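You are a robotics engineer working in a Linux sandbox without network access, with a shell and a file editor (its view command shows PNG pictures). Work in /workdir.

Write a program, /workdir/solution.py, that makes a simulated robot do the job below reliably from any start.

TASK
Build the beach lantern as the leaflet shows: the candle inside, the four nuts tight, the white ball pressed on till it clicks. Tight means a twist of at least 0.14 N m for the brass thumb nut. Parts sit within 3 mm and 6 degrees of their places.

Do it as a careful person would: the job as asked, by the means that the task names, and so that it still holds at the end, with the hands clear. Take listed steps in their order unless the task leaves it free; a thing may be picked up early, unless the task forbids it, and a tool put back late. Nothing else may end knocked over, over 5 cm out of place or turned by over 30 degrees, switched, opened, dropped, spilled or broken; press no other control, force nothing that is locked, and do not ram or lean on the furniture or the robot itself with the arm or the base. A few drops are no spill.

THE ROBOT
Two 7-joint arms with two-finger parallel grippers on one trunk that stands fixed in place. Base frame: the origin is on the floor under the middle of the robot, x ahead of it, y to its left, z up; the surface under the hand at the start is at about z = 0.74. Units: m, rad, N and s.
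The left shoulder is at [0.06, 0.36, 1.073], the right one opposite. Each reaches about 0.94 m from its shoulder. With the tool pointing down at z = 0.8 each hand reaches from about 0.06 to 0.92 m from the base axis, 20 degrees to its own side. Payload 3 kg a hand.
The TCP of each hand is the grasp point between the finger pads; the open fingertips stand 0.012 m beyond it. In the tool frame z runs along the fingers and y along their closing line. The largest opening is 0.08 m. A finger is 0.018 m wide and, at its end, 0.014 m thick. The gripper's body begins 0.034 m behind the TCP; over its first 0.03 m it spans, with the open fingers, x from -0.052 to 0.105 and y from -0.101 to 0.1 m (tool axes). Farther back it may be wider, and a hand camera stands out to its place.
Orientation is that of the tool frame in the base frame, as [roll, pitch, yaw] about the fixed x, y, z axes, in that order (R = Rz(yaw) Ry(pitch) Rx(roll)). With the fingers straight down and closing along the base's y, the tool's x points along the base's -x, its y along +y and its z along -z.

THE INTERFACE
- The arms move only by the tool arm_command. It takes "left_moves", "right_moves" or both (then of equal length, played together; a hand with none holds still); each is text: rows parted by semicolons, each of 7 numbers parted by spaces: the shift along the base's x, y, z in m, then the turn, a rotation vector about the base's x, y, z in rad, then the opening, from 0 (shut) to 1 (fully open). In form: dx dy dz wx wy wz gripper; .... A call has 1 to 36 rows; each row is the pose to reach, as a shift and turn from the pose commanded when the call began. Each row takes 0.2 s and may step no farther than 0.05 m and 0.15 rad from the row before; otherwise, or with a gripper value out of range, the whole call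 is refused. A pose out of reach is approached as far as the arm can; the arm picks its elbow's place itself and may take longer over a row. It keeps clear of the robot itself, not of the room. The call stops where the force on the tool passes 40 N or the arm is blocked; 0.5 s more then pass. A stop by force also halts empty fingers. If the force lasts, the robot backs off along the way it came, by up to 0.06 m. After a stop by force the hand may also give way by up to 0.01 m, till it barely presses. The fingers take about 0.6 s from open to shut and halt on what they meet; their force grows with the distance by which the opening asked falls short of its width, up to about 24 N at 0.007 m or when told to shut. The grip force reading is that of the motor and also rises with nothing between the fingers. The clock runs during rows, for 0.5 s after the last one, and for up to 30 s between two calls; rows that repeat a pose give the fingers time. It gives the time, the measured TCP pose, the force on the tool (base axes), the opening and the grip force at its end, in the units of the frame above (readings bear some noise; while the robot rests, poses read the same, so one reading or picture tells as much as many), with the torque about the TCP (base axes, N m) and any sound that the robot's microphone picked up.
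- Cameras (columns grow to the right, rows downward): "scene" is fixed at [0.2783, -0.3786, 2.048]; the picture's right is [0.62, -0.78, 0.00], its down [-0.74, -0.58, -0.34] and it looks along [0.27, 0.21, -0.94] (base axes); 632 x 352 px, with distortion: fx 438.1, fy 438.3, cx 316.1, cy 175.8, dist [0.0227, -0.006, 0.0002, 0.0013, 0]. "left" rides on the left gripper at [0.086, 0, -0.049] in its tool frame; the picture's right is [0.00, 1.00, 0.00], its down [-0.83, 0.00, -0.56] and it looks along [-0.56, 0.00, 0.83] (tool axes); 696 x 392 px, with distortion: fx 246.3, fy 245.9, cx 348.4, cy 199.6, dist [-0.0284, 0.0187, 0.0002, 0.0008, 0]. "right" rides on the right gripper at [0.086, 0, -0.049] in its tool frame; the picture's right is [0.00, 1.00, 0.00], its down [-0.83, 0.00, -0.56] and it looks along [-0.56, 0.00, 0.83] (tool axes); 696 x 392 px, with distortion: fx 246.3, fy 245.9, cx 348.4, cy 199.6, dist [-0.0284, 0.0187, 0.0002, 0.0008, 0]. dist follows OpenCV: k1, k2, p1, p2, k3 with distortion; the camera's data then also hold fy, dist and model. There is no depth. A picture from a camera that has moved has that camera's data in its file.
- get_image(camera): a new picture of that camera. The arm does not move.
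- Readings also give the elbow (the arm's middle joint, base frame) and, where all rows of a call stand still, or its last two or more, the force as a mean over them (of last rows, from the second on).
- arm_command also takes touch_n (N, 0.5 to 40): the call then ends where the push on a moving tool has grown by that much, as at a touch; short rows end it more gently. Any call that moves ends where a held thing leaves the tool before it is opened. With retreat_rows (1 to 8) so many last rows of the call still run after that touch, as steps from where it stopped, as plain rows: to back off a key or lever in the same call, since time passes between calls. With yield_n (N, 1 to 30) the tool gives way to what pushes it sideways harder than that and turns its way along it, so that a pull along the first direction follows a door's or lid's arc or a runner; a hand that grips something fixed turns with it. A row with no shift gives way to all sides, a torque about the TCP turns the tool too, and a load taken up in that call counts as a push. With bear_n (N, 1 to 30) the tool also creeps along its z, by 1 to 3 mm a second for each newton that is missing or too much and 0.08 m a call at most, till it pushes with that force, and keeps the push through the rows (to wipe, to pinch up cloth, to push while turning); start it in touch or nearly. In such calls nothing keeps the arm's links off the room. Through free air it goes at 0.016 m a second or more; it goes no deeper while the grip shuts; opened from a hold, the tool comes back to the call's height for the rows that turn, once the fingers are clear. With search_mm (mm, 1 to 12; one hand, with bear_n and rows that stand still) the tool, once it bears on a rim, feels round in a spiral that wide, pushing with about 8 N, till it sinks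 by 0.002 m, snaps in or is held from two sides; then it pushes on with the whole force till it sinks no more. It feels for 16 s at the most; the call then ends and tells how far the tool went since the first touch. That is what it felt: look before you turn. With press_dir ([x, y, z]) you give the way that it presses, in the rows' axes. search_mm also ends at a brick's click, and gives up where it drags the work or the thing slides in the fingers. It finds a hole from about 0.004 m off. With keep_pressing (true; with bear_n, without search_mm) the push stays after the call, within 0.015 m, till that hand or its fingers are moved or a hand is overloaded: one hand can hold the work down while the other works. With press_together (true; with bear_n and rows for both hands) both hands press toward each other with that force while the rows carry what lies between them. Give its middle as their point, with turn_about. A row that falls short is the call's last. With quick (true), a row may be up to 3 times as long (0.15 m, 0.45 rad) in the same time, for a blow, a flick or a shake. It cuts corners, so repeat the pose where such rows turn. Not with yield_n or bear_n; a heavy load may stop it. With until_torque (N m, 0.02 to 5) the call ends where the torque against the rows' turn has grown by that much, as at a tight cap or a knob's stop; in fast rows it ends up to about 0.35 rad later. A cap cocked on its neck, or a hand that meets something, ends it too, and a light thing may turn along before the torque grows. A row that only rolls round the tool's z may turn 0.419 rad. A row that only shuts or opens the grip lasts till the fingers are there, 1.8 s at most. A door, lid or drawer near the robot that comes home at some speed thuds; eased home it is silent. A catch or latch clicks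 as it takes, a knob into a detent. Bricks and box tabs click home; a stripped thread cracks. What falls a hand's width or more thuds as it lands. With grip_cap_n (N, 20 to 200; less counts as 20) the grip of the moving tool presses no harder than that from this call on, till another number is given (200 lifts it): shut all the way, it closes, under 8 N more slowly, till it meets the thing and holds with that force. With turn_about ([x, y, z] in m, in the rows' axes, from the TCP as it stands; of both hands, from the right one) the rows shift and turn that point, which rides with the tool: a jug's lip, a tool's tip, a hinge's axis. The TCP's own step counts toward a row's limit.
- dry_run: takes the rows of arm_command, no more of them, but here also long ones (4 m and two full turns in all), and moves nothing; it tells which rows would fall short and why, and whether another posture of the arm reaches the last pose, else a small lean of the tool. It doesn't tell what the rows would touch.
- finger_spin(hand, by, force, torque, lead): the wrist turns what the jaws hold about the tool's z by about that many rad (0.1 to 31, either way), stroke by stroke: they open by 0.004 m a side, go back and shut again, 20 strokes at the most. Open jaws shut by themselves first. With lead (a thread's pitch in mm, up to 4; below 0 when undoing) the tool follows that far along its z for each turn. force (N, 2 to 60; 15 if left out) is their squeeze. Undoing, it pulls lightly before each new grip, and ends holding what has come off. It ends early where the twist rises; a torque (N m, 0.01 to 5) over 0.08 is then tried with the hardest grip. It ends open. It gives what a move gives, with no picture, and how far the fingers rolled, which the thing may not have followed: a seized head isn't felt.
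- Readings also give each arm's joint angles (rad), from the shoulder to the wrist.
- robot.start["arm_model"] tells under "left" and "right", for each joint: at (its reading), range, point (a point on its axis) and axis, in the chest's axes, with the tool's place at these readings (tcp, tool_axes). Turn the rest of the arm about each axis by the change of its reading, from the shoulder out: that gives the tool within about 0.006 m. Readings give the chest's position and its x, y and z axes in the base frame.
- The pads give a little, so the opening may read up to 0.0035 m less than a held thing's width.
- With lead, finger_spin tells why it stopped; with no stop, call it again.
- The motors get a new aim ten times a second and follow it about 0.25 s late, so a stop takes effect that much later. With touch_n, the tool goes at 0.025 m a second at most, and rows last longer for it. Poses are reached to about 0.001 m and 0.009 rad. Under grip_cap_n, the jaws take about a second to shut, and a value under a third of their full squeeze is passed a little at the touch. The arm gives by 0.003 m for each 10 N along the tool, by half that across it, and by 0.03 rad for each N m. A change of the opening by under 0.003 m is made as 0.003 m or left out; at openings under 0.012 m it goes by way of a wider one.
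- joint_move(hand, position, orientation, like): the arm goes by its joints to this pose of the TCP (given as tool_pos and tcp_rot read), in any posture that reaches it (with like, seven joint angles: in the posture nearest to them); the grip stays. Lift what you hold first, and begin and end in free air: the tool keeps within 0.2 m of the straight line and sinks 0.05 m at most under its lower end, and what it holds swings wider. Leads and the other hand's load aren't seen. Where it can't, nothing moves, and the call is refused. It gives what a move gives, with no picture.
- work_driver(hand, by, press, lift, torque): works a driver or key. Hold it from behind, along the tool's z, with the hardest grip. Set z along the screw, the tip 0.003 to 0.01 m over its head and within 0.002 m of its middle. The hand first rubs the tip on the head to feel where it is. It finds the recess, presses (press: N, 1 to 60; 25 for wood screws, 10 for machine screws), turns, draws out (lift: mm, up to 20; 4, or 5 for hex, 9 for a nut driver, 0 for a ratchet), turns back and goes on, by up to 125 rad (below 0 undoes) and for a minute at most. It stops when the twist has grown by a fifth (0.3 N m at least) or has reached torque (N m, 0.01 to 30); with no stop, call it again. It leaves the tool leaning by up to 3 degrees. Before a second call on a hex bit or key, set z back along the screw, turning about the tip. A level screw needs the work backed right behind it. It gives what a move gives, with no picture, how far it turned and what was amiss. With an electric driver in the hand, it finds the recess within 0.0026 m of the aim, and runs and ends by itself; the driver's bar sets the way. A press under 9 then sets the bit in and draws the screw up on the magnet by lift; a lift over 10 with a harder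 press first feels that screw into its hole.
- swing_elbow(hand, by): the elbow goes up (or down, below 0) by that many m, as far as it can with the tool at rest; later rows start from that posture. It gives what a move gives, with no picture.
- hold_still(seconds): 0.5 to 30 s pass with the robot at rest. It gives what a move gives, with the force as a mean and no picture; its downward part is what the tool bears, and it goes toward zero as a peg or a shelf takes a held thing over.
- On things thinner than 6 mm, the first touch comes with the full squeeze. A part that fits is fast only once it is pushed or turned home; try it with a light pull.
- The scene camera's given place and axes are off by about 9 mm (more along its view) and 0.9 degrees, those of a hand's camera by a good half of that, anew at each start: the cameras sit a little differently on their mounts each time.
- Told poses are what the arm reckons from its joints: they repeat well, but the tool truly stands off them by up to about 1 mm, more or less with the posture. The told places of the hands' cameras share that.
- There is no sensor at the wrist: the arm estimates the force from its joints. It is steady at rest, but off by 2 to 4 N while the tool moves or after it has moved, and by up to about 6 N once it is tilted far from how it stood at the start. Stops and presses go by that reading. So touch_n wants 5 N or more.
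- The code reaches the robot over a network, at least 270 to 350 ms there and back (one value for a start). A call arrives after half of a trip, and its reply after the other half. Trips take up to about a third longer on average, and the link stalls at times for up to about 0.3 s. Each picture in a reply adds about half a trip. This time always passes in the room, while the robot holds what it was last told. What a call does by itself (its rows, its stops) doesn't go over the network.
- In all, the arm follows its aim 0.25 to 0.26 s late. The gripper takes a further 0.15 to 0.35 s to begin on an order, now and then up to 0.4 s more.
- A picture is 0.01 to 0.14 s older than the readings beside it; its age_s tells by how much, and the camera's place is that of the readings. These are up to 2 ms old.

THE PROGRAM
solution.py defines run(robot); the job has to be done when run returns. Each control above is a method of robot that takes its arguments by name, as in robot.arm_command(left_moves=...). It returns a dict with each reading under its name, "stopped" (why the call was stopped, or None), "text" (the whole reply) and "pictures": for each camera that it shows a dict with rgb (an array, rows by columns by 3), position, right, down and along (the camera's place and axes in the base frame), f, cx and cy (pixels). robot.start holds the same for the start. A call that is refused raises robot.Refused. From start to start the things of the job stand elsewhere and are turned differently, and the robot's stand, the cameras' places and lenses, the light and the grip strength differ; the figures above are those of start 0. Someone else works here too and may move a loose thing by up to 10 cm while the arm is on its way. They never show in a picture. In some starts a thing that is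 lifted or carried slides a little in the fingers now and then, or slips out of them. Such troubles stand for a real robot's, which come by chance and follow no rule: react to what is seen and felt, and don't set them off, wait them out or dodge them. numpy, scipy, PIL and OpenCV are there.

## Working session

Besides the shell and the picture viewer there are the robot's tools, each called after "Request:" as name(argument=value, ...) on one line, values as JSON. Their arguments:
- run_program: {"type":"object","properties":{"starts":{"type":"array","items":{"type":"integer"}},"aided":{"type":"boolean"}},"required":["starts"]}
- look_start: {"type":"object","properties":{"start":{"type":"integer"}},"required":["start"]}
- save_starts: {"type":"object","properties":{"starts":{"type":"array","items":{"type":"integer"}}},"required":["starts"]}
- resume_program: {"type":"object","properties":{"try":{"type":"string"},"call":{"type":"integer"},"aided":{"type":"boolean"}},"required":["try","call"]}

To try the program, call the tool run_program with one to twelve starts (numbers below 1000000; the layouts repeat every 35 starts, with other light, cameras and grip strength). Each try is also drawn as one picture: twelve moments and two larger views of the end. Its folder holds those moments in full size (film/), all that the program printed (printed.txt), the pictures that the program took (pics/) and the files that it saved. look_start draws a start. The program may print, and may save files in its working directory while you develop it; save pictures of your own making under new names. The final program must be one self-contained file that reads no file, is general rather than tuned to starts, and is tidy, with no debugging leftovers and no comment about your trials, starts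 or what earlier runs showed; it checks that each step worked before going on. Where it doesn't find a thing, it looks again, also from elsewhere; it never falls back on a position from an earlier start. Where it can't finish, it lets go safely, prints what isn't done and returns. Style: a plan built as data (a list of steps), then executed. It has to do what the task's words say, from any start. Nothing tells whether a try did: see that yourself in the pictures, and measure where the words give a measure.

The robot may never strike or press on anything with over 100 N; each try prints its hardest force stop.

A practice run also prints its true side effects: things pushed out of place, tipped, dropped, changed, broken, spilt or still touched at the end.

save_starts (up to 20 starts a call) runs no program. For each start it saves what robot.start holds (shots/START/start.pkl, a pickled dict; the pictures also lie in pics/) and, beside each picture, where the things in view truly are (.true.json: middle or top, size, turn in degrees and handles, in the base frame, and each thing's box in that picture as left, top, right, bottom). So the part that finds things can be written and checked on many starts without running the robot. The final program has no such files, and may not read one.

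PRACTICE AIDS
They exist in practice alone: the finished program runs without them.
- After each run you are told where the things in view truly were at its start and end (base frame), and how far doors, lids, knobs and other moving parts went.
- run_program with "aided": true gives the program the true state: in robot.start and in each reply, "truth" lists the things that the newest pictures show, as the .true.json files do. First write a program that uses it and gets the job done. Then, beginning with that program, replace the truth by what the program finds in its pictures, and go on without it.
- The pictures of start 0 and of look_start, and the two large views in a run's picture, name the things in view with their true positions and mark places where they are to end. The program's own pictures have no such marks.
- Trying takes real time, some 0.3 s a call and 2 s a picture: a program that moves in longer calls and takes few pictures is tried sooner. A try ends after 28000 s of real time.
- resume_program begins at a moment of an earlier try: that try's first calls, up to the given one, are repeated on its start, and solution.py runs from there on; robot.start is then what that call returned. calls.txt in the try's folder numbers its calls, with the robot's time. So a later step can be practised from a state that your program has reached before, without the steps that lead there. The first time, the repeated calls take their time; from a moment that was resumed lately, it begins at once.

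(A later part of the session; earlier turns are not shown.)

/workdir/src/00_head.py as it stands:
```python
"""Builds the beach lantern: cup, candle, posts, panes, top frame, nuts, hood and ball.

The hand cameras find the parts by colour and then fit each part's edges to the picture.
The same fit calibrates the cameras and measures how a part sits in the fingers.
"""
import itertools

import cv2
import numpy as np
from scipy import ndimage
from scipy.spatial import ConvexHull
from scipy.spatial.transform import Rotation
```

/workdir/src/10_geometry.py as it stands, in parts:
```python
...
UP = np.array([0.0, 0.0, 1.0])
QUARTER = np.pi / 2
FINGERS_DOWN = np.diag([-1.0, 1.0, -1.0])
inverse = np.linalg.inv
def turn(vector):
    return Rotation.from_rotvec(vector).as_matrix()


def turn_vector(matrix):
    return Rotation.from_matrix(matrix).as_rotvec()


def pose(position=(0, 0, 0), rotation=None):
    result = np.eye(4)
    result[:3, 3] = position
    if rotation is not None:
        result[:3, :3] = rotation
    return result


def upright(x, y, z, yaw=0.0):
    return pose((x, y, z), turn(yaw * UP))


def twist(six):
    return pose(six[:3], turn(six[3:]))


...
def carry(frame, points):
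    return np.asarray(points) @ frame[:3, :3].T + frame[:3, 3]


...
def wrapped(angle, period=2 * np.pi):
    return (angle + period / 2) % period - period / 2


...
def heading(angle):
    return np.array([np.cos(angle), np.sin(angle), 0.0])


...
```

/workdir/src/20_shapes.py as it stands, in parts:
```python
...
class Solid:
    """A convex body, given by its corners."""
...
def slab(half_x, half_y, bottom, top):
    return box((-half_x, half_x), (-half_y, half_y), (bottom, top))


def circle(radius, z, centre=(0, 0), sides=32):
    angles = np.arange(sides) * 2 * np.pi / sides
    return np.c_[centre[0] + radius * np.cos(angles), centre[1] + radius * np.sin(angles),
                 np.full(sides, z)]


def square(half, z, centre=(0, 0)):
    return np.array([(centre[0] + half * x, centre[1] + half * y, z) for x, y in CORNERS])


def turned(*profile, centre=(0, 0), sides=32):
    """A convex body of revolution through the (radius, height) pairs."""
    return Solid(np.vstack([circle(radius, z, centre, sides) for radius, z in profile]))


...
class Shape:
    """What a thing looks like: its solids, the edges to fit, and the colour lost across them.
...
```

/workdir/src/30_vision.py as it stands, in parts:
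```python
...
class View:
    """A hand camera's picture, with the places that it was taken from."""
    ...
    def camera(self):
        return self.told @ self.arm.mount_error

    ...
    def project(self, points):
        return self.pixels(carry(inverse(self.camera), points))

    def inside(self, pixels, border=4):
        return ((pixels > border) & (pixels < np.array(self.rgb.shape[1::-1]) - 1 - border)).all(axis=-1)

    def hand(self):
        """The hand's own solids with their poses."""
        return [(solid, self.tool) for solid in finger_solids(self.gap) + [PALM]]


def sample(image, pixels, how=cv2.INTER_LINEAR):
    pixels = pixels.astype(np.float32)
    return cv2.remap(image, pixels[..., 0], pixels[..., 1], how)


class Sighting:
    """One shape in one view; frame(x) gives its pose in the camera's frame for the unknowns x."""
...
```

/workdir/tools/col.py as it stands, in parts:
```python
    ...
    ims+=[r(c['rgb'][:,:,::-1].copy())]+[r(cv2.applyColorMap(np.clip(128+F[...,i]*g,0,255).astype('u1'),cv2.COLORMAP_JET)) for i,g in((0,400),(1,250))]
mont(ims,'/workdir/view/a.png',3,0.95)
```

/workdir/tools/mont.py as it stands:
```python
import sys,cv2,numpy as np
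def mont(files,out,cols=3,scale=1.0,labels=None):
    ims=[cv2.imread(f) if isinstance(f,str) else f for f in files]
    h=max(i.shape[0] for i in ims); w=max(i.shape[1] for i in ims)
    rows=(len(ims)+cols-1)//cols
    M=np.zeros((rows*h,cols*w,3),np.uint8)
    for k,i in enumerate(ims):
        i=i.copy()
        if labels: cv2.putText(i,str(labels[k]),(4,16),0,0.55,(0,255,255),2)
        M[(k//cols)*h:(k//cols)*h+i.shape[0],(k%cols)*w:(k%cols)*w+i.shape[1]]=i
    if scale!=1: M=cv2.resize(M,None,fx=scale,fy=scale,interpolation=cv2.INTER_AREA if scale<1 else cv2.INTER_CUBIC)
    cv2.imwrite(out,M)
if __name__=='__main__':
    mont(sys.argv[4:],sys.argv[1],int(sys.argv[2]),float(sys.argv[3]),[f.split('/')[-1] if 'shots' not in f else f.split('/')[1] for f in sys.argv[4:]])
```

```bash
cd /workdir; mkdir -p dev
cat > src/25_parts.py <<'E'


# ---------------------------------------------------------------------------------------------
# The hand and the parts (a part's frame has its origin in the middle of its underside)
# ---------------------------------------------------------------------------------------------

TABLE = 0.74
FULL_OPENING = 0.08
CORNERS = ((1, 1), (-1, 1), (-1, -1), (1, -1))
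EDGE_FLOOR = 5

MOUNT = pose((0.086, 0, -0.048), turn((0, -0.5978, 0)) @ turn(QUARTER * UP))
PALM = slab(0.032, 0.103, -0.1, -0.034)


def finger_solids(gap):
    profile = ((-0.002, 0.013), (0.016, 0.013), (0.028, -0.04), (0.006, -0.04), (-0.002, -0.012))
    return [Solid([(x, side * (gap / 2 + y), z) for x in (-0.012, 0.012) for y, z in profile])
            for side in (1, -1)]


RODS = [(0.047 * x, 0.047 * y) for x, y in CORNERS]
BLUE = np.array([-0.4, 0, 1.0])
BASE_TOP = 0.0195
FRAME_TOP = 0.0095
BASE = Shape([slab(0.0627, 0.0627, 0, BASE_TOP)] + [turned((0.003, BASE_TOP), (0.003, 0.137), centre=c, sides=6) for c in RODS],
             holes=[circle(0.0243, BASE_TOP)] + [square(0.0101, BASE_TOP, c) for c in RODS], tone=BLUE, spacing=0.004,
             keep=lambda p: abs(p[2] - BASE_TOP) < 1e-6 and 0.06 < max(abs(p[:2])) and min(abs(p[:2])) < 0.056)
FRAME = Shape([slab(0.0628, 0.0628, 0, FRAME_TOP)], holes=[circle(0.03, FRAME_TOP)] + [circle(0.0032, FRAME_TOP, c, 8) for c in RODS],
              tone=BLUE, spacing=0.004, keep=lambda p: abs(p[2] - FRAME_TOP) < 1e-6 and min(abs(p[:2])) < 0.056)
E
cat > src/40_arm.py <<'E'


# ---------------------------------------------------------------------------------------------
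# The arms
# ---------------------------------------------------------------------------------------------

class Trouble(Exception):
    """Something did not go as it should; the step may be tried again."""


def stance(position, yaw=0.0, tilt=0.0):
    """A tool pose. At yaw 0 the camera is on the robot's side; tilt swings the fingers from it."""
    return pose(position, turn(yaw * UP) @ turn((0, -tilt, 0)) @ FINGERS_DOWN)


class Arm:
    """One arm, with what is known of its tool and its camera."""

    def __init__(self, robot, name):
        self.robot, self.name = robot, name
        self.side = 1 if name == "left" else -1
        self.shoulder = np.array([0.06, 0.36 * self.side, 1.073])
        self.home = stance((0.42, 0.42 * self.side, 1.05))
        self.mount_error = np.eye(4)
        self.bias = np.eye(4)
        self.opening = FULL_OPENING
        self.note(robot.start)
        self.tool = self.reading

    def note(self, reply):
        self.reply = reply
        self.reading = pose(reply[self.name + "_tool_pos"],
                            Rotation.from_euler("xyz", reply[self.name + "_tcp_rot"]).as_matrix())
        self.gap = reply[self.name + "_finger_gap"]
        self.force = np.array(reply[self.name + "_contact_force"])

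    def look(self):
        """Takes a picture; its camera data also tell best where the tool stands."""
        view = View(self.robot.get_image(camera=self.name)["pictures"][self.name], self)
        self.tool = view.tool
        self.bias = inverse(self.reading) @ view.tool
        return view

    def azimuth(self, tool):
        return np.arctan2(*(tool[:3, 3] - self.shoulder)[1::-1])

    def wrist_turn(self, tool):
        """How far the wrist is turned from the middle of its range."""
        yaw = np.arctan2(-tool[0, 1], tool[1, 1])
        return wrapped(yaw - self.azimuth(tool) + self.side * QUARTER / 2)

    def line(self, start, goal, step):
        """Poses from start to goal, no farther apart than step; the wrist keeps to its range."""
        yaws = [self.wrist_turn(p) + self.azimuth(p) - self.side * QUARTER / 2 for p in (start, goal)]
        lean, last_lean = (turn(-yaw * UP) @ p[:3, :3] for yaw, p in zip(yaws, (start, goal)))
        swing, shift = turn_vector(last_lean @ lean.T), goal[:3, 3] - start[:3, 3]
        angle = np.hypot(yaws[1] - yaws[0], np.linalg.norm(swing))
        count = max(1, int(np.ceil(max(np.linalg.norm(shift) / step, angle / 0.13))))
        return [pose(start[:3, 3] + k * shift,
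                     turn((yaws[0] + k * (yaws[1] - yaws[0])) * UP) @ turn(k * swing) @ lean)
                for k in np.arange(1, count + 1) / count]

    def play(self, poses, **options):
        """Runs one call through the poses and tells whether it was stopped."""
        rows = [(*(p[:3, 3] - self.tool[:3, 3]), *turn_vector(p[:3, :3] @ self.tool[:3, :3].T),
                 self.opening / FULL_OPENING) for p in poses]
        text = "; ".join(" ".join(f"{value:.5f}" for value in row) for row in rows)
        self.note(self.robot.arm_command(**{self.name + "_moves": text}, **options))
        stopped = bool(self.reply["stopped"])
        self.tool = self.reading @ self.bias if stopped or "bear_n" in options else poses[-1]
        return stopped

    def follow(self, poses, **options):
        """Runs through any number of poses and tells whether it was stopped."""
        while poses:
            turned_by = np.cumsum([np.linalg.norm(turn_vector(b[:3, :3] @ a[:3, :3].T))
                                   for a, b in zip([self.tool] + poses, poses[:36])])
            count = int((turned_by < 3).sum())
            if self.play(poses[:count], **options):
                return True
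            poses = poses[count:]
        return False

    def go(self, *goals, step=0.04):
        """Moves through free air along straight lines, resting at each goal."""
        poses = []
        for start, goal in zip((self.tool,) + goals, goals):
            poses += self.line(start, goal, step) + [goal]
        if self.follow(poses):
            raise Trouble(f"the {self.name} hand was stopped on its way")
        if np.linalg.norm((self.reading @ self.bias - self.tool)[:3, 3]) > 0.006:
            self.tool = self.reading @ self.bias
            raise Trouble(f"the {self.name} hand fell short")
E
cat > exp/e5.py <<'E'

import pickle
def blue_map(views,z):
    g=np.stack(np.meshgrid(np.arange(0.28,1.02,0.004),np.arange(-0.6,0.36,0.004),[z],indexing='ij'),-1)[:,:,0]
    tot=0;n=0
    for v in views:
        px=v.project(g); ok=v.inside(px)&(px[...,1]<280)
        c=np.log(sample(v.rgb,px)+6); tot=tot+ok*(c[...,2]>c[...,0]); n=n+ok
    return g,tot/np.maximum(n,1)
def run(robot):
    arms=[Arm(robot,'left'),Arm(robot,'right')]; log=[]
    def pic(a,tag):
        p=robot.get_image(camera=a.name)['pictures'][a.name]; v=View(p,a); log.append((tag,a.name,p,{k:x for k,x in a.reply.items() if k not in('pictures','truth')})); return v
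    arms[1].go(arms[1].home)
    for a,ys in zip(arms,((0.26,0.05),(-0.42,-0.19))):
        for x,y in ((0.42,ys[1]),(0.7,ys[1]),(0.7,ys[0]),(0.42,ys[0])):
            a.go(stance((x,y,1.05))); pic(a,'survey')
        a.go(a.home)
    c=np.array([t for t in robot.start['truth'] if t['name']=='lantern base'][0]['centre'][:2]+[0.93])
    for a in arms:
        d=c-a.shoulder; d[2]=0; az=np.arctan2(d[1],d[0]); over=max(0,np.linalg.norm(d)-0.70)
        for yaw,tilt,back in [(0,0,0),(-1.4,0,0),(0,0.3,0.06),(1.4,0,0),(0,-0.4,0.03)]:
            a.go(stance(c-heading(az)*(over+back),az+yaw,tilt)); pic(a,'cal')
        a.go(a.home)
    pickle.dump((log,robot.start['truth']),open('log.pkl','wb'))
E
cat src/00_head.py src/10_geometry.py src/20_shapes.py src/25_parts.py src/30_vision.py src/40_arm.py exp/e5.py > solution.py
python - <<'E'
exec(open('/workdir/solution.py').read())
a=np.arcsin(0.5628); print(a)
print(MOUNT.round(4)); print(np.array([[0,1,0],[-np.cos(a),0,-np.sin(a)],[-np.sin(a),0,np.cos(a)]]).T.round(4))
print(stance((0,0,0),0,0.3).round(2))
E
```

```text
0.5977693073440147
[[ 0.     -0.8266 -0.5628  0.086 ]
 [ 1.      0.      0.      0.    ]
 [ 0.     -0.5628  0.8266 -0.048 ]
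 [ 0.      0.      0.      1.    ]]
[[ 0.     -0.8266 -0.5628]
 [ 1.      0.      0.    ]
 [ 0.     -0.5628  0.8266]]
[[-0.96  0.    0.3   0.  ]
 [ 0.    1.    0.    0.  ]
 [-0.3   0.   -0.96  0.  ]
 [ 0.    0.    0.    1.  ]]
```

Request:
run_program(starts=[4,7,10,13,16,19,22,25,27,29,30,32], aided=true)

```text
start 4: the program ran to its end; ended at 74 s after 41 calls; force stops 0; side effects: none; picture: runs/008_start4/film.png
truly, at the start (base frame, m): lantern base middle [0.698, -0.035, 0.809], turned -96.0 degrees; grooved post middle [0.576, 0.085, 0.802], turned -116.0 degrees; sea-glass pane middle [0.789, 0.136, 0.795], turned -10.0 degrees; grooved post middle [0.598, 0.13, 0.802], turned -116.0 degrees; sea-glass pane middle [0.798, 0.185, 0.795], turned -10.0 degrees; grooved post middle [0.62, 0.174, 0.802], turned -116.0 degrees; sea-glass pane middle [0.807, 0.234, 0.795], turned -10.0 degrees; grooved post middle [0.642, 0.219, 0.802], turned -116.0 degrees; sea-glass pane middle [0.816, 0.283, 0.795], turned -10.0 degrees; brass candle cup middle [0.657, -0.415, 0.749], turned -174.0 degrees; cream votive candle middle [0.569, -0.072, 0.769], turned -168.0 degrees; top frame middle [0.8, -0.258, 0.745], turned -89.0 degrees; copper hood middle [0.935, -0.382, 0.768], turned 146.0 degrees; brass thumb nut middle [0.654, -0.209, 0.746], turned -91.0 degrees; brass thumb nut middle [0.64, -0.27, 0.746], turned 129.0 degrees; brass thumb nut middle [0.507, -0.264, 0.746], turned 54.0 degrees
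truly, at the end (base frame, m): lantern base middle [0.698, -0.035, 0.809], turned -96.0 degrees; grooved post middle [0.576, 0.085, 0.802], turned -116.0 degrees; sea-glass pane middle [0.789, 0.136, 0.795], turned -10.0 degrees; grooved post middle [0.598, 0.13, 0.802], turned -116.0 degrees; sea-glass pane middle [0.798, 0.185, 0.795], turned -10.0 degrees; grooved post middle [0.62, 0.174, 0.802], turned -116.0 degrees; sea-glass pane middle [0.807, 0.234, 0.795], turned -10.0 degrees; grooved post middle [0.642, 0.219, 0.802], turned -116.0 degrees; sea-glass pane middle [0.816, 0.283, 0.795], turned -10.0 degrees; brass candle cup middle [0.657, -0.415, 0.749], turned -174.0 degrees; cream votive candle middle [0.569, -0.072, 0.769], turned -168.0 degrees; top frame middle [0.8, -0.258, 0.745], turned -89.0 degrees; copper hood middle [0.935, -0.382, 0.768], turned 146.0 degrees; brass thumb nut middle [0.654, -0.209, 0.746], turned -91.0 degrees; brass thumb nut middle [0.64, -0.27, 0.746], turned 129.0 degrees; brass thumb nut middle [0.507, -0.264, 0.746], turned 54.0 degrees

start 7: the program ran to its end; ended at 74 s after 41 calls; force stops 0; side effects: none; picture: runs/008_start7/film.png
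truly, at the start (base frame, m): lantern base middle [0.701, -0.058, 0.809], turned -93.0 degrees; grooved post middle [0.505, 0.06, 0.802], turned -112.0 degrees; sea-glass pane middle [0.801, 0.082, 0.795], turned -2.0 degrees; grooved post middle [0.524, 0.106, 0.802], turned -112.0 degrees; sea-glass pane middle [0.802, 0.132, 0.795], turned -2.0 degrees; grooved post middle [0.542, 0.153, 0.802], turned -112.0 degrees; sea-glass pane middle [0.804, 0.182, 0.795], turned -2.0 degrees; grooved post middle [0.561, 0.199, 0.802], turned -112.0 degrees; sea-glass pane middle [0.806, 0.232, 0.795], turned -2.0 degrees; brass candle cup middle [0.791, -0.283, 0.749], turned 146.0 degrees; cream votive candle middle [0.51, -0.146, 0.769], turned 122.0 degrees; top frame middle [0.844, -0.416, 0.745], turned -106.0 degrees; copper hood middle [0.55, -0.441, 0.768], turned 165.0 degrees; brass thumb nut middle [0.554, -0.06, 0.746], turned 24.0 degrees; brass thumb nut middle [0.828, -0.09, 0.754], turned 91.0 degrees; brass thumb nut middle [0.706, 0.072, 0.746], turned -74.0 degrees
truly, at the end (base frame, m): lantern base middle [0.701, -0.058, 0.809], turned -93.0 degrees; grooved post middle [0.505, 0.06, 0.802], turned -112.0 degrees; sea-glass pane middle [0.801, 0.082, 0.795], turned -2.0 degrees; grooved post middle [0.524, 0.106, 0.802], turned -112.0 degrees; sea-glass pane middle [0.802, 0.132, 0.795], turned -2.0 degrees; grooved post middle [0.542, 0.153, 0.802], turned -112.0 degrees; sea-glass pane middle [0.804, 0.182, 0.795], turned -2.0 degrees; grooved post middle [0.561, 0.199, 0.802], turned -112.0 degrees; sea-glass pane middle [0.806, 0.232, 0.795], turned -2.0 degrees; brass candle cup middle [0.791, -0.283, 0.749], turned 146.0 degrees; cream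 votive candle middle [0.51, -0.146, 0.769], turned 122.0 degrees; top frame middle [0.844, -0.416, 0.745], turned -106.0 degrees; copper hood middle [0.55, -0.441, 0.768], turned 165.0 degrees; brass thumb nut middle [0.554, -0.06, 0.746], turned 24.0 degrees; brass thumb nut middle [0.828, -0.09, 0.754], turned 91.0 degrees; brass thumb nut middle [0.706, 0.072, 0.746], turned -74.0 degrees

start 10: the program ran to its end; ended at 74 s after 41 calls; force stops 0; side effects: none; picture: runs/008_start10/film.png
truly, at the start (base frame, m): lantern base middle [0.503, -0.05, 0.809], turned -147.0 degrees; grooved post middle [0.598, 0.101, 0.802], turned -67.0 degrees; sea-glass pane middle [0.716, 0.105, 0.795], turned -2.0 degrees; grooved post middle [0.578, 0.147, 0.802], turned -67.0 degrees; sea-glass pane middle [0.718, 0.155, 0.795], turned -2.0 degrees; grooved post middle [0.558, 0.192, 0.802], turned -67.0 degrees; sea-glass pane middle [0.72, 0.205, 0.795], turned -2.0 degrees; grooved post middle [0.539, 0.238, 0.802], turned -67.0 degrees; sea-glass pane middle [0.722, 0.255, 0.795], turned -2.0 degrees; brass candle cup middle [0.52, -0.331, 0.749], turned -167.0 degrees; cream votive candle middle [0.638, -0.259, 0.769], turned 89.0 degrees; top frame middle [0.738, -0.237, 0.745], turned -90.0 degrees; copper hood middle [0.742, -0.397, 0.768], turned -77.0 degrees; brass thumb nut middle [0.81, 0.169, 0.746], turned -145.0 degrees; brass thumb nut middle [0.682, -0.048, 0.746], turned -32.0 degrees; brass thumb nut middle [0.879, -0.297, 0.746], turned -160.0 degrees
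truly, at the end (base frame, m): lantern base middle [0.503, -0.05, 0.809], turned -147.0 degrees; grooved post middle [0.598, 0.101, 0.802], turned -67.0 degrees; sea-glass pane middle [0.716, 0.105, 0.795], turned -2.0 degrees; grooved post middle [0.578, 0.147, 0.802], turned -67.0 degrees; sea-glass pane middle [0.718, 0.155, 0.795], turned -2.0 degrees; grooved post middle [0.558, 0.192, 0.802], turned -67.0 degrees; sea-glass pane middle [0.72, 0.205, 0.795], turned -2.0 degrees; grooved post middle [0.539, 0.238, 0.802], turned -67.0 degrees; sea-glass pane middle [0.722, 0.255, 0.795], turned -2.0 degrees; brass candle cup middle [0.52, -0.331, 0.749], turned -167.0 degrees; cream votive candle middle [0.638, -0.259, 0.769], turned 89.0 degrees; top frame middle [0.738, -0.237, 0.745], turned -90.0 degrees; copper hood middle [0.742, -0.397, 0.768], turned -77.0 degrees; brass thumb nut middle [0.81, 0.169, 0.746], turned -145.0 degrees; brass thumb nut middle [0.682, -0.048, 0.746], turned -32.0 degrees; brass thumb nut middle [0.879, -0.297, 0.746], turned -160.0 degrees

start 13: the program ran to its end; ended at 77 s after 41 calls; force stops 0; side effects: none; picture: runs/008_start13/film.png
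truly, at the start (base frame, m): lantern base middle [0.706, -0.038, 0.809], turned -100.0 degrees; grooved post middle [0.539, 0.067, 0.802], turned -100.0 degrees; sea-glass pane middle [0.795, 0.111, 0.795], turned 12.0 degrees; grooved post middle [0.548, 0.116, 0.802], turned -100.0 degrees; sea-glass pane middle [0.784, 0.16, 0.795], turned 12.0 degrees; grooved post middle [0.557, 0.166, 0.802], turned -100.0 degrees; sea-glass pane middle [0.774, 0.208, 0.795], turned 12.0 degrees; grooved post middle [0.566, 0.215, 0.802], turned -100.0 degrees; sea-glass pane middle [0.763, 0.257, 0.795], turned 12.0 degrees; brass candle cup middle [0.617, -0.366, 0.749], turned 174.0 degrees; cream votive candle middle [0.55, -0.289, 0.769], turned 156.0 degrees; top frame middle [0.788, -0.237, 0.745], turned -90.0 degrees; copper hood middle [0.911, -0.421, 0.768], turned -15.0 degrees; brass thumb nut middle [0.898, -0.343, 0.746], turned -50.0 degrees; brass thumb nut middle [0.558, 0.0, 0.746], turned 54.0 degrees; brass thumb nut middle [0.675, -0.293, 0.746], turned -40.0 degrees
truly, at the end (base frame, m): lantern base middle [0.706, -0.038, 0.809], turned -100.0 degrees; grooved post middle [0.539, 0.067, 0.802], turned -100.0 degrees; sea-glass pane middle [0.795, 0.111, 0.795], turned 12.0 degrees; grooved post middle [0.548, 0.116, 0.802], turned -100.0 degrees; sea-glass pane middle [0.784, 0.16, 0.795], turned 12.0 degrees; grooved post middle [0.557, 0.166, 0.802], turned -100.0 degrees; sea-glass pane middle [0.774, 0.208, 0.795], turned 12.0 degrees; grooved post middle [0.566, 0.215, 0.802], turned -100.0 degrees; sea-glass pane middle [0.763, 0.257, 0.795], turned 12.0 degrees; brass candle cup middle [0.617, -0.366, 0.749], turned 174.0 degrees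; cream votive candle middle [0.55, -0.289, 0.769], turned 156.0 degrees; top frame middle [0.788, -0.237, 0.745], turned -90.0 degrees; copper hood middle [0.911, -0.421, 0.768], turned -15.0 degrees; brass thumb nut middle [0.898, -0.343, 0.746], turned -50.0 degrees; brass thumb nut middle [0.558, 0.0, 0.746], turned 54.0 degrees; brass thumb nut middle [0.675, -0.293, 0.746], turned -40.0 degrees

start 16: the program ran to its end; ended at 76 s after 41 calls; force stops 0; side effects: none; picture: runs/008_start16/film.png
truly, at the start (base frame, m): lantern base middle [0.708, -0.023, 0.809], turned -89.0 degrees; grooved post middle [0.701, 0.09, 0.802], turned -96.0 degrees; sea-glass pane middle [0.82, 0.13, 0.795], turned -14.0 degrees; grooved post middle [0.707, 0.14, 0.802], turned -96.0 degrees; sea-glass pane middle [0.832, 0.179, 0.795], turned -14.0 degrees; grooved post middle [0.712, 0.189, 0.802], turned -96.0 degrees; sea-glass pane middle [0.844, 0.227, 0.795], turned -14.0 degrees; grooved post middle [0.718, 0.239, 0.802], turned -96.0 degrees; sea-glass pane middle [0.856, 0.276, 0.795], turned -14.0 degrees; brass candle cup middle [0.66, -0.331, 0.749], turned -32.0 degrees; cream votive candle middle [0.628, -0.209, 0.769], turned 65.0 degrees; top frame middle [0.838, -0.237, 0.745], turned -90.0 degrees; copper hood middle [0.879, -0.358, 0.768], turned -86.0 degrees; brass thumb nut middle [0.747, -0.154, 0.746], turned 19.0 degrees; brass thumb nut middle [0.577, 0.099, 0.746], turned 79.0 degrees; brass thumb nut middle [0.819, -0.045, 0.746], turned -163.0 degrees
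truly, at the end (base frame, m): lantern base middle [0.708, -0.023, 0.809], turned -89.0 degrees; grooved post middle [0.701, 0.09, 0.802], turned -96.0 degrees; sea-glass pane middle [0.82, 0.13, 0.795], turned -14.0 degrees; grooved post middle [0.707, 0.14, 0.802], turned -96.0 degrees; sea-glass pane middle [0.832, 0.179, 0.795], turned -14.0 degrees; grooved post middle [0.712, 0.189, 0.802], turned -96.0 degrees; sea-glass pane middle [0.844, 0.227, 0.795], turned -14.0 degrees; grooved post middle [0.718, 0.239, 0.802], turned -96.0 degrees; sea-glass pane middle [0.856, 0.276, 0.795], turned -14.0 degrees; brass candle cup middle [0.66, -0.331, 0.749], turned -32.0 degrees; cream votive candle middle [0.628, -0.209, 0.769], turned 65.0 degrees; top frame middle [0.838, -0.237, 0.745], turned -90.0 degrees; copper hood middle [0.879, -0.358, 0.768], turned -86.0 degrees; brass thumb nut middle [0.747, -0.154, 0.746], turned 19.0 degrees; brass thumb nut middle [0.577, 0.099, 0.746], turned 79.0 degrees; brass thumb nut middle [0.819, -0.045, 0.746], turned -163.0 degrees

start 19: the program ran to its end; ended at 75 s after 41 calls; force stops 0; side effects: none; picture: runs/008_start19/film.png
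truly, at the start (base frame, m): lantern base middle [0.69, -0.046, 0.809], turned -97.0 degrees; grooved post middle [0.554, 0.028, 0.802], turned -91.0 degrees; sea-glass pane middle [0.799, 0.095, 0.795], turned 2.0 degrees; grooved post middle [0.555, 0.078, 0.802], turned -91.0 degrees; sea-glass pane middle [0.797, 0.145, 0.795], turned 2.0 degrees; grooved post middle [0.556, 0.128, 0.802], turned -91.0 degrees; sea-glass pane middle [0.795, 0.195, 0.795], turned 2.0 degrees; grooved post middle [0.557, 0.178, 0.802], turned -91.0 degrees; sea-glass pane middle [0.793, 0.245, 0.795], turned 2.0 degrees; brass candle cup middle [0.548, -0.119, 0.749], turned 98.0 degrees; cream votive candle middle [0.549, -0.325, 0.769], turned -70.0 degrees; top frame middle [0.788, -0.237, 0.745], turned -90.0 degrees; copper hood middle [0.79, -0.412, 0.768], turned -124.0 degrees; brass thumb nut middle [0.697, 0.195, 0.746], turned -11.0 degrees; brass thumb nut middle [0.786, -0.227, 0.746], turned 162.0 degrees; brass thumb nut middle [0.525, -0.034, 0.746], turned 162.0 degrees
truly, at the end (base frame, m): lantern base middle [0.69, -0.046, 0.809], turned -97.0 degrees; grooved post middle [0.554, 0.028, 0.802], turned -91.0 degrees; sea-glass pane middle [0.799, 0.095, 0.795], turned 2.0 degrees; grooved post middle [0.555, 0.078, 0.802], turned -91.0 degrees; sea-glass pane middle [0.797, 0.145, 0.795], turned 2.0 degrees; grooved post middle [0.556, 0.128, 0.802], turned -91.0 degrees; sea-glass pane middle [0.795, 0.195, 0.795], turned 2.0 degrees; grooved post middle [0.557, 0.178, 0.802], turned -91.0 degrees; sea-glass pane middle [0.793, 0.245, 0.795], turned 2.0 degrees; brass candle cup middle [0.548, -0.119, 0.749], turned 98.0 degrees; cream votive candle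 middle [0.549, -0.325, 0.769], turned -70.0 degrees; top frame middle [0.788, -0.237, 0.745], turned -90.0 degrees; copper hood middle [0.79, -0.412, 0.768], turned -124.0 degrees; brass thumb nut middle [0.697, 0.195, 0.746], turned -11.0 degrees; brass thumb nut middle [0.786, -0.227, 0.746], turned 162.0 degrees; brass thumb nut middle [0.525, -0.034, 0.746], turned 162.0 degrees

start 22: the program ran to its end; ended at 78 s after 41 calls; force stops 0; side effects: none; picture: runs/008_start22/film.png
truly, at the start (base frame, m): lantern base middle [0.698, -0.071, 0.809], turned 10.0 degrees; grooved post middle [0.671, 0.072, 0.802], turned -87.0 degrees; sea-glass pane middle [0.774, 0.144, 0.795], turned 2.0 degrees; grooved post middle [0.669, 0.121, 0.802], turned -87.0 degrees; sea-glass pane middle [0.772, 0.194, 0.795], turned 2.0 degrees; grooved post middle [0.667, 0.171, 0.802], turned -87.0 degrees; sea-glass pane middle [0.771, 0.244, 0.795], turned 2.0 degrees; grooved post middle [0.665, 0.221, 0.802], turned -87.0 degrees; sea-glass pane middle [0.769, 0.294, 0.795], turned 2.0 degrees; brass candle cup middle [0.578, 0.124, 0.749], turned 23.0 degrees; cream votive candle middle [0.607, -0.278, 0.769], turned 8.0 degrees; top frame middle [0.778, -0.225, 0.745], turned -178.0 degrees; copper hood middle [0.77, -0.46, 0.768], turned 45.0 degrees; brass thumb nut middle [0.483, -0.129, 0.746], turned -74.0 degrees; brass thumb nut middle [0.882, 0.238, 0.746], turned -79.0 degrees; brass thumb nut middle [0.546, -0.069, 0.746], turned -144.0 degrees
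truly, at the end (base frame, m): lantern base middle [0.698, -0.071, 0.809], turned 10.0 degrees; grooved post middle [0.671, 0.072, 0.802], turned -87.0 degrees; sea-glass pane middle [0.774, 0.144, 0.795], turned 2.0 degrees; grooved post middle [0.669, 0.121, 0.802], turned -87.0 degrees; sea-glass pane middle [0.772, 0.194, 0.795], turned 2.0 degrees; grooved post middle [0.667, 0.171, 0.802], turned -87.0 degrees; sea-glass pane middle [0.771, 0.244, 0.795], turned 2.0 degrees; grooved post middle [0.665, 0.221, 0.802], turned -87.0 degrees; sea-glass pane middle [0.769, 0.294, 0.795], turned 2.0 degrees; brass candle cup middle [0.578, 0.124, 0.749], turned 23.0 degrees; cream votive candle middle [0.607, -0.278, 0.769], turned 8.0 degrees; top frame middle [0.778, -0.225, 0.745], turned -178.0 degrees; copper hood middle [0.77, -0.46, 0.768], turned 45.0 degrees; brass thumb nut middle [0.483, -0.129, 0.746], turned -74.0 degrees; brass thumb nut middle [0.882, 0.238, 0.746], turned -79.0 degrees; brass thumb nut middle [0.546, -0.069, 0.746], turned -144.0 degrees

start 25: the program ran to its end; ended at 78 s after 41 calls; force stops 0; side effects: none; picture: runs/008_start25/film.png
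truly, at the start (base frame, m): lantern base middle [0.638, -0.059, 0.809], turned -78.0 degrees; grooved post middle [0.631, 0.074, 0.802], turned -89.0 degrees; sea-glass pane middle [0.733, 0.09, 0.795], turned 0.0 degrees; grooved post middle [0.63, 0.124, 0.802], turned -89.0 degrees; sea-glass pane middle [0.733, 0.14, 0.795], turned 0.0 degrees; grooved post middle [0.629, 0.174, 0.802], turned -89.0 degrees; sea-glass pane middle [0.733, 0.19, 0.795], turned 0.0 degrees; grooved post middle [0.628, 0.224, 0.802], turned -89.0 degrees; sea-glass pane middle [0.733, 0.24, 0.795], turned 0.0 degrees; brass candle cup middle [0.726, -0.239, 0.749], turned -63.0 degrees; cream votive candle middle [0.431, -0.05, 0.769], turned 103.0 degrees; top frame middle [0.569, -0.422, 0.745], turned 128.0 degrees; copper hood middle [0.822, -0.436, 0.768], turned -150.0 degrees; brass thumb nut middle [0.553, 0.08, 0.746], turned 169.0 degrees; brass thumb nut middle [0.815, 0.123, 0.746], turned -126.0 degrees; brass thumb nut middle [0.507, -0.208, 0.746], turned -80.0 degrees
truly, at the end (base frame, m): lantern base middle [0.638, -0.059, 0.809], turned -78.0 degrees; grooved post middle [0.631, 0.074, 0.802], turned -89.0 degrees; sea-glass pane middle [0.733, 0.09, 0.795], turned 0.0 degrees; grooved post middle [0.63, 0.124, 0.802], turned -89.0 degrees; sea-glass pane middle [0.733, 0.14, 0.795], turned 0.0 degrees; grooved post middle [0.629, 0.174, 0.802], turned -89.0 degrees; sea-glass pane middle [0.733, 0.19, 0.795], turned 0.0 degrees; grooved post middle [0.628, 0.224, 0.802], turned -89.0 degrees; sea-glass pane middle [0.733, 0.24, 0.795], turned 0.0 degrees; brass candle cup middle [0.726, -0.239, 0.749], turned -63.0 degrees; cream votive candle middle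 [0.431, -0.05, 0.769], turned 103.0 degrees; top frame middle [0.569, -0.422, 0.745], turned 128.0 degrees; copper hood middle [0.822, -0.436, 0.768], turned -150.0 degrees; brass thumb nut middle [0.553, 0.08, 0.746], turned 169.0 degrees; brass thumb nut middle [0.815, 0.123, 0.746], turned -126.0 degrees; brass thumb nut middle [0.507, -0.208, 0.746], turned -80.0 degrees

start 27: the program ran to its end; ended at 76 s after 41 calls; force stops 0; side effects: none; picture: runs/008_start27/film.png
truly, at the start (base frame, m): lantern base middle [0.71, -0.037, 0.809], turned -89.0 degrees; grooved post middle [0.643, 0.121, 0.802], turned -90.0 degrees; sea-glass pane middle [0.784, 0.102, 0.795], turned 3.0 degrees; grooved post middle [0.642, 0.171, 0.802], turned -90.0 degrees; sea-glass pane middle [0.781, 0.152, 0.795], turned 3.0 degrees; grooved post middle [0.642, 0.221, 0.802], turned -90.0 degrees; sea-glass pane middle [0.778, 0.202, 0.795], turned 3.0 degrees; grooved post middle [0.642, 0.271, 0.802], turned -90.0 degrees; sea-glass pane middle [0.775, 0.252, 0.795], turned 3.0 degrees; brass candle cup middle [0.499, -0.089, 0.749], turned 14.0 degrees; cream votive candle middle [0.566, -0.288, 0.769], turned -141.0 degrees; top frame middle [0.788, -0.237, 0.745], turned -90.0 degrees; copper hood middle [0.806, -0.385, 0.768], turned -162.0 degrees; brass thumb nut middle [0.542, 0.06, 0.746], turned 156.0 degrees; brass thumb nut middle [0.656, -0.211, 0.746], turned 14.0 degrees; brass thumb nut middle [0.89, 0.232, 0.746], turned -123.0 degrees
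truly, at the end (base frame, m): lantern base middle [0.71, -0.037, 0.809], turned -89.0 degrees; grooved post middle [0.643, 0.121, 0.802], turned -90.0 degrees; sea-glass pane middle [0.784, 0.102, 0.795], turned 3.0 degrees; grooved post middle [0.642, 0.171, 0.802], turned -90.0 degrees; sea-glass pane middle [0.781, 0.152, 0.795], turned 3.0 degrees; grooved post middle [0.642, 0.221, 0.802], turned -90.0 degrees; sea-glass pane middle [0.778, 0.202, 0.795], turned 3.0 degrees; grooved post middle [0.642, 0.271, 0.802], turned -90.0 degrees; sea-glass pane middle [0.775, 0.252, 0.795], turned 3.0 degrees; brass candle cup middle [0.499, -0.089, 0.749], turned 14.0 degrees; cream votive candle middle [0.566, -0.288, 0.769], turned -141.0 degrees; top frame middle [0.788, -0.237, 0.745], turned -90.0 degrees; copper hood middle [0.806, -0.385, 0.768], turned -162.0 degrees; brass thumb nut middle [0.542, 0.06, 0.746], turned 156.0 degrees; brass thumb nut middle [0.656, -0.211, 0.746], turned 14.0 degrees; brass thumb nut middle [0.89, 0.232, 0.746], turned -123.0 degrees

start 29: the program crashed; ended at 47 s after 28 calls; force stops 0; side effects: none; picture: runs/008_start29/film.png
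truly, at the start (base frame, m): lantern base middle [0.404, -0.319, 0.809], turned 118.0 degrees; grooved post middle [0.469, 0.012, 0.802], turned -114.0 degrees; sea-glass pane middle [0.731, 0.03, 0.795], turned -5.0 degrees; grooved post middle [0.489, 0.058, 0.802], turned -114.0 degrees; sea-glass pane middle [0.735, 0.08, 0.795], turned -5.0 degrees; grooved post middle [0.51, 0.104, 0.802], turned -114.0 degrees; sea-glass pane middle [0.739, 0.13, 0.795], turned -5.0 degrees; grooved post middle [0.53, 0.149, 0.802], turned -114.0 degrees; sea-glass pane middle [0.743, 0.179, 0.795], turned -5.0 degrees; brass candle cup middle [0.581, -0.216, 0.749], turned -104.0 degrees; cream votive candle middle [0.494, -0.107, 0.769], turned -164.0 degrees; top frame middle [0.752, -0.304, 0.745], turned -94.0 degrees; copper hood middle [0.796, -0.495, 0.768], turned 77.0 degrees; brass thumb nut middle [0.606, -0.094, 0.746], turned 120.0 degrees; brass thumb nut middle [0.709, -0.104, 0.746], turned 122.0 degrees; brass thumb nut middle [0.692, -0.199, 0.746], turned 57.0 degrees
truly, at the end (base frame, m): lantern base middle [0.404, -0.319, 0.809], turned 118.0 degrees; grooved post middle [0.469, 0.012, 0.802], turned -114.0 degrees; sea-glass pane middle [0.731, 0.03, 0.795], turned -5.0 degrees; grooved post middle [0.489, 0.058, 0.802], turned -114.0 degrees; sea-glass pane middle [0.735, 0.08, 0.795], turned -5.0 degrees; grooved post middle [0.51, 0.104, 0.802], turned -114.0 degrees; sea-glass pane middle [0.739, 0.13, 0.795], turned -5.0 degrees; grooved post middle [0.53, 0.149, 0.802], turned -114.0 degrees; sea-glass pane middle [0.743, 0.179, 0.795], turned -5.0 degrees; brass candle cup middle [0.581, -0.216, 0.749], turned -104.0 degrees; cream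 votive candle middle [0.494, -0.107, 0.769], turned -164.0 degrees; top frame middle [0.752, -0.304, 0.745], turned -94.0 degrees; copper hood middle [0.796, -0.495, 0.768], turned 77.0 degrees; brass thumb nut middle [0.606, -0.094, 0.746], turned 120.0 degrees; brass thumb nut middle [0.709, -0.104, 0.746], turned 122.0 degrees; brass thumb nut middle [0.692, -0.199, 0.746], turned 57.0 degrees
Traceback (most recent call last):
  File "solution.py", line 466, in run
    a.go(stance(c-heading(az)*(over+back),az+yaw,tilt)); pic(a,'cal')
    ~~~~^^^^^^^^^^^^^^^^^^^^^^^^^^^^^^^^^^^^^^^^^^^^^^^
  File "solution.py", line 443, in go
    raise Trouble(f"the {self.name} hand fell short")
<run_path>.Trouble: the left hand fell short

start 30: the program ran to its end; ended at 76 s after 41 calls; force stops 0; side effects: none; picture: runs/008_start30/film.png
truly, at the start (base frame, m): lantern base middle [0.703, -0.058, 0.809], turned 73.0 degrees; grooved post middle [0.663, 0.088, 0.802], turned -90.0 degrees; sea-glass pane middle [0.771, 0.079, 0.795], turned 4.0 degrees; grooved post middle [0.663, 0.138, 0.802], turned -90.0 degrees; sea-glass pane middle [0.767, 0.129, 0.795], turned 4.0 degrees; grooved post middle [0.663, 0.188, 0.802], turned -90.0 degrees; sea-glass pane middle [0.764, 0.178, 0.795], turned 4.0 degrees; grooved post middle [0.663, 0.238, 0.802], turned -90.0 degrees; sea-glass pane middle [0.761, 0.228, 0.795], turned 4.0 degrees; brass candle cup middle [0.676, -0.187, 0.749], turned 60.0 degrees; cream votive candle middle [0.545, -0.125, 0.769], turned -21.0 degrees; top frame middle [0.788, -0.238, 0.745], turned -90.0 degrees; copper hood middle [0.792, -0.445, 0.768], turned 161.0 degrees; brass thumb nut middle [0.774, 0.32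, 0.746], turned -132.0 degrees; brass thumb nut middle [0.837, -0.354, 0.746], turned -124.0 degrees; brass thumb nut middle [0.546, 0.039, 0.746], turned 70.0 degrees
truly, at the end (base frame, m): lantern base middle [0.703, -0.058, 0.809], turned 73.0 degrees; grooved post middle [0.663, 0.088, 0.802], turned -90.0 degrees; sea-glass pane middle [0.771, 0.079, 0.795], turned 4.0 degrees; grooved post middle [0.663, 0.138, 0.802], turned -90.0 degrees; sea-glass pane middle [0.767, 0.129, 0.795], turned 4.0 degrees; grooved post middle [0.663, 0.188, 0.802], turned -90.0 degrees; sea-glass pane middle [0.764, 0.178, 0.795], turned 4.0 degrees; grooved post middle [0.663, 0.238, 0.802], turned -90.0 degrees; sea-glass pane middle [0.761, 0.228, 0.795], turned 4.0 degrees; brass candle cup middle [0.676, -0.187, 0.749], turned 60.0 degrees; cream votive candle middle [0.545, -0.125, 0.769], turned -21.0 degrees; top frame middle [0.788, -0.238, 0.745], turned -90.0 degrees; copper hood middle [0.792, -0.445, 0.768], turned 161.0 degrees; brass thumb nut middle [0.774, 0.32, 0.746], turned -132.0 degrees; brass thumb nut middle [0.837, -0.354, 0.746], turned -124.0 degrees; brass thumb nut middle [0.546, 0.039, 0.746], turned 70.0 degrees

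start 32: the program ran to its end; ended at 72 s after 41 calls; force stops 0; side effects: none; picture: runs/008_start32/film.png
truly, at the start (base frame, m): lantern base middle [0.602, -0.143, 0.809], turned 3.0 degrees; grooved post middle [0.72, 0.035, 0.802], turned -91.0 degrees; sea-glass pane middle [0.819, 0.071, 0.795], turned -7.0 degrees; grooved post middle [0.721, 0.085, 0.802], turned -91.0 degrees; sea-glass pane middle [0.825, 0.12, 0.795], turned -7.0 degrees; grooved post middle [0.722, 0.135, 0.802], turned -91.0 degrees; sea-glass pane middle [0.831, 0.17, 0.795], turned -7.0 degrees; grooved post middle [0.723, 0.185, 0.802], turned -91.0 degrees; sea-glass pane middle [0.838, 0.22, 0.795], turned -7.0 degrees; brass candle cup middle [0.896, -0.344, 0.749], turned 180.0 degrees; cream votive candle middle [0.895, -0.431, 0.769], turned -24.0 degrees; top frame middle [0.759, -0.277, 0.745], turned -86.0 degrees; copper hood middle [0.668, -0.492, 0.768], turned -158.0 degrees; brass thumb nut middle [0.601, 0.026, 0.746], turned 132.0 degrees; brass thumb nut middle [0.828, -0.229, 0.746], turned -33.0 degrees; brass thumb nut middle [0.608, -0.308, 0.746], turned -106.0 degrees
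truly, at the end (base frame, m): lantern base middle [0.602, -0.143, 0.809], turned 3.0 degrees; grooved post middle [0.72, 0.035, 0.802], turned -91.0 degrees; sea-glass pane middle [0.819, 0.071, 0.795], turned -7.0 degrees; grooved post middle [0.721, 0.085, 0.802], turned -91.0 degrees; sea-glass pane middle [0.825, 0.12, 0.795], turned -7.0 degrees; grooved post middle [0.722, 0.135, 0.802], turned -91.0 degrees; sea-glass pane middle [0.831, 0.17, 0.795], turned -7.0 degrees; grooved post middle [0.723, 0.185, 0.802], turned -91.0 degrees; sea-glass pane middle [0.838, 0.22, 0.795], turned -7.0 degrees; brass candle cup middle [0.896, -0.344, 0.749], turned 180.0 degrees; cream votive candle middle [0.895, -0.431, 0.769], turned -24.0 degrees; top frame middle [0.759, -0.277, 0.745], turned -86.0 degrees; copper hood middle [0.668, -0.492, 0.768], turned -158.0 degrees; brass thumb nut middle [0.601, 0.026, 0.746], turned 132.0 degrees; brass thumb nut middle [0.828, -0.229, 0.746], turned -33.0 degrees; brass thumb nut middle [0.608, -0.308, 0.746], turned -106.0 degrees
```

```bash
cd /workdir; tail -3 runs/008_start29/calls.txt; ls runs/008_start29 runs/008_start4; cat > tools/data.py <<'E'
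import pickle,sys,glob,time,os
sys.path.insert(0,'/workdir/tools')
exec(''.join(open(f).read() for f in sorted(glob.glob('/workdir/src/*.py'))))
from mont import mont
np.set_printoptions(precision=3,suppress=True,linewidth=200)
SETS={s:'007' for s in (0,1,3,9,11,21)}; SETS.update({s:'008' for s in (4,7,10,13,16,19,22,25,27,30,32)})
class FakeArm:
    def __init__(s,name): s.name=name; s.gap=0.08; s.mount_error=np.eye(4); s.held=None
def load(s,cal=True):
    log,truth=pickle.load(open(f'/workdir/runs/{SETS[s]}_start{s}/log.pkl','rb'))
    arms={h:FakeArm(h) for h in('left','right')}; V=[]
    for tag,h,c,r in log:
        if tag not in('survey','cal'): continue
        arms[h].gap=r[h+'_finger_gap']; v=View(c,arms[h]); v.tag=tag; v.h=h; v.r=r; V.append(v)
    if cal:
        E=pickle.load(open('/workdir/tools/E2.pkl','rb'))
        for h in arms: arms[h].mount_error=twist(E[s,h])
    return V,arms,truth
def tp(truth,n,k=0):
    t=[t for t in truth if t['name']==n][k]; return upright(*t['centre'][:2],t['foot_top_z'][0],np.radians(t['yaw']))
def bgr(v): return v.rgb.astype(np.uint8)[:,:,::-1].copy()
def rot(im): return cv2.rotate(im,cv2.ROTATE_180)
E
cat > tools/cal2.py <<'E'
exec(open('/workdir/tools/data.py').read())
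out={}
for s in SETS:
    V,arms,truth=load(s,False); B=tp(truth,'lantern base'); F=tp(truth,'top frame'); S=[]; t0=time.time()
    for v in V:
        k=6*(v.h=='right')
        S.append(Sighting(v,BASE,lambda x,v=v,k=k:inverse(v.told@twist(x[k:k+6]))@B@twist(x[12:18]),v.hand()))
        S.append(Sighting(v,FRAME,lambda x,v=v,k=k:inverse(v.told@twist(x[k:k+6]))@F@twist(x[18:24]),v.hand()))
    f=Fit(S,[.01]*12+[.02,.02,1e-5,1e-5,1e-5,.1]+[.02,.02,.002,.002,.002,.1],windows=(14,10,6,4,2,1.5,1.5))
    print(s,'E',(f.x[:12]*1e3).round(1),'base',(f.x[[12,13,17]]*1e3).round(1),'frame',(f.x[18:21]*1e3).round(1),'%.2f %.1fs'%(f.share,time.time()-t0))
    out[s,'left']=f.x[:6]; out[s,'right']=f.x[6:12]
pickle.dump(out,open('/workdir/tools/E2.pkl','wb'))
E
python tools/cal2.py
```

```text
26 43.9 s arm_command
27 44.2 s get_image
28 46.6 s arm_command
runs/008_start29:
calls.txt
film
film.png
pics
printed.txt
solution.py

runs/008_start4:
calls.txt
film
film.png
log.pkl
pics
printed.txt
solution.py
0 E [ -1.4   2.5 -10.6  -3.4  -0.4  -0.8   1.5   5.   -8.5  -6.5  -4.1  -8.3] base [0.2 0.1 2.5] frame [ 0.6 -0.7 -0.3] 0.87 1.3s
1 E [ -1.9   3.5   1.5  -1.9  12.5  -1.4  -3.3   3.3 -12.8   9.6   0.2  -2.9] base [-0.2 -0.3 -7.4] frame [-0.2 -0.1  0. ] 0.92 1.2s
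3 E [ -0.5  -2.5  -1.  -11.4  -1.4  -0.1   1.7   1.1   8.9   5.6  14.1   3.5] base [-0.2 -0.2 -1.7] frame [-0.5 -0.5 -0.3] 0.95 1.1s
9 E [ -0.4  -3.1   9.7  -5.7  -2.2  -0.7   3.2   4.  -11.1   3.7   9.5 -12. ] base [-0.1 -1.  -1.2] frame [-0.6  0.1 -0.4] 0.89 1.2s
11 E [  5.4  -1.7   8.7  -5.9  -8.   -8.2   1.4   1.6 -10.9  -3.4   2.2   1.9] base [-0.1 -0.3  4. ] frame [ 0.1  0.  -0.3] 0.95 1.2s
21 E [ 2.5 -4.9  1.2 17.8 -8.1 -9.3  1.5  1.8 -0.8 -2.   0.7  1.5] base [-0.5  0.3 -7.4] frame [ 0.8 -0.2 -0.5] 0.92 1.1s
4 E [ 1.2 -4.  -0.3  0.5  7.3  0.1  3.5  6.3  8.   1.9  4.8  4.3] base [-0.2  0.   0.5] frame [-0.1  0.7  0.1] 0.90 1.3s
7 E [ 2.1 -1.1 -7.8  5.7 -6.   8.7  4.5 -1.5  9.3 -2.1  3.9 -2. ] base [ 0.3  0.6 -7.6] frame [-0.7  0.9 -0.3] 0.90 1.1s
10 E [ 2.4 -6.3 -3.6  4.1 -0.4  0.   4.3 -0.1  1.6 -7.9  1.5 -0.5] base [0.3 0.1 1.8] frame [-0.  -0.3 -0.8] 0.90 1.1s
13 E [ 0.7 -0.4  1.1 -3.4  0.2 -1.7  0.5  1.3  4.5  0.6 -4.5 -0.1] base [-0.3 -0.4 -2.7] frame [-0.4 -0.1 -0.5] 0.93 1.2s
16 E [ 4.3 -3.  -6.2  4.6  2.2 -3.9  1.5  2.2 -8.8 -2.4 -9.1 -7.4] base [ 0.2 -0.4 -8.9] frame [ 0.5 -0.4 -0.1] 0.91 1.2s
19 E [ 3.8  0.8  6.9 -6.7  4.8  7.6  0.  -0.3 -5.7  0.6 11.8  1.2] base [ 0.1 -0.6  6.1] frame [ 0.1 -0.4 -0.2] 0.89 1.2s
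22 E [ 2.6 -2.3  8.7 -0.9 -2.   2.5 -2.5  8.  -2.9 -2.8  0.9 -3.1] base [ 0.2  0.2 -3.9] frame [-0.6  0.4 -0.1] 0.90 1.4s
25 E [-2.5  0.5  9.5 10.7  1.3 -5.1 -2.3  0.9 -1.5  9.9  3.6  2.8] base [-0.6 -0.4 -4.1] frame [-0.3 -0.4 -1.5] 0.92 1.2s
27 E [  5.    3.6 -14.5  -8.   -9.5   2.    0.8  -2.2   9.2  -1.6   6.1  -6. ] base [-0.3  0.4 -1.3] frame [-0.2  0.8 -0.4] 0.92 1.4s
30 E [ -5.7   5.4   2.1  -1.2   6.1  -1.2   2.    0.7 -11.   -6.1  -1.    8.4] base [ 0.   0.3 -8.8] frame [-0.9 -0.2 -0.6] 0.92 1.4s
32 E [ 0.9 -0.6  8.1  2.4 -0.5  5.1 -2.3  5.6  1.5 12.   6.2 -3.1] base [-0.1  0.2 -3.3] frame [ 0.2 -0.7 -0.3] 0.93 1.4s
```

```bash
cd /workdir; cat > tools/mos.py <<'E'
exec(open('/workdir/tools/data.py').read())
ims=[];lab=[]
for s in [int(a) for a in sys.argv[1:]]:
    V,arms,truth=load(s)
    g=np.stack(np.meshgrid(np.arange(1.15,0.2,-0.0025),np.arange(0.5,-0.75,-0.0025),[0.74],indexing='ij'),-1)[:,:,0]
    L=[]
    for v in V:
        px=v.project(g); ok=v.inside(px)
        m=np.ones(v.rgb.shape[:2],np.float32)
        for so,pl in v.hand()[:2]:
            cv2.fillConvexPoly(m,cv2.convexHull(np.clip(v.project(carry(pl,so.corners)),-2000,2000).astype(np.int32)),0)
        m=cv2.erode(m,np.ones((9,9)))
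        ok&=sample(m,px)>0.5
        c=sample(v.rgb,px); c[~ok]=np.nan; L.append(c)
    import warnings; warnings.simplefilter('ignore')
    M=np.nan_to_num(np.nanmedian(np.array(L),0)).astype(np.uint8)[:,:,::-1].copy()
    for x in np.arange(0.3,1.11,0.1): cv2.putText(M,'%.1f'%x,(0,int((1.15-x)/0.0025)+3),0,0.3,(255,255,255))
    for y in np.arange(-0.7,0.41,0.1): cv2.putText(M,'|%.1f'%y,(int((0.5-y)/0.0025)-1,375),0,0.3,(255,255,255))
    ims.append(M); lab.append(s)
mont(ims,'/workdir/view/a.png',4,1,lab)
E
python tools/mos.py 0 1 3 4 7 9 10 11 13 16 19 21 22 25 27 30
```

```text
(no output)
```

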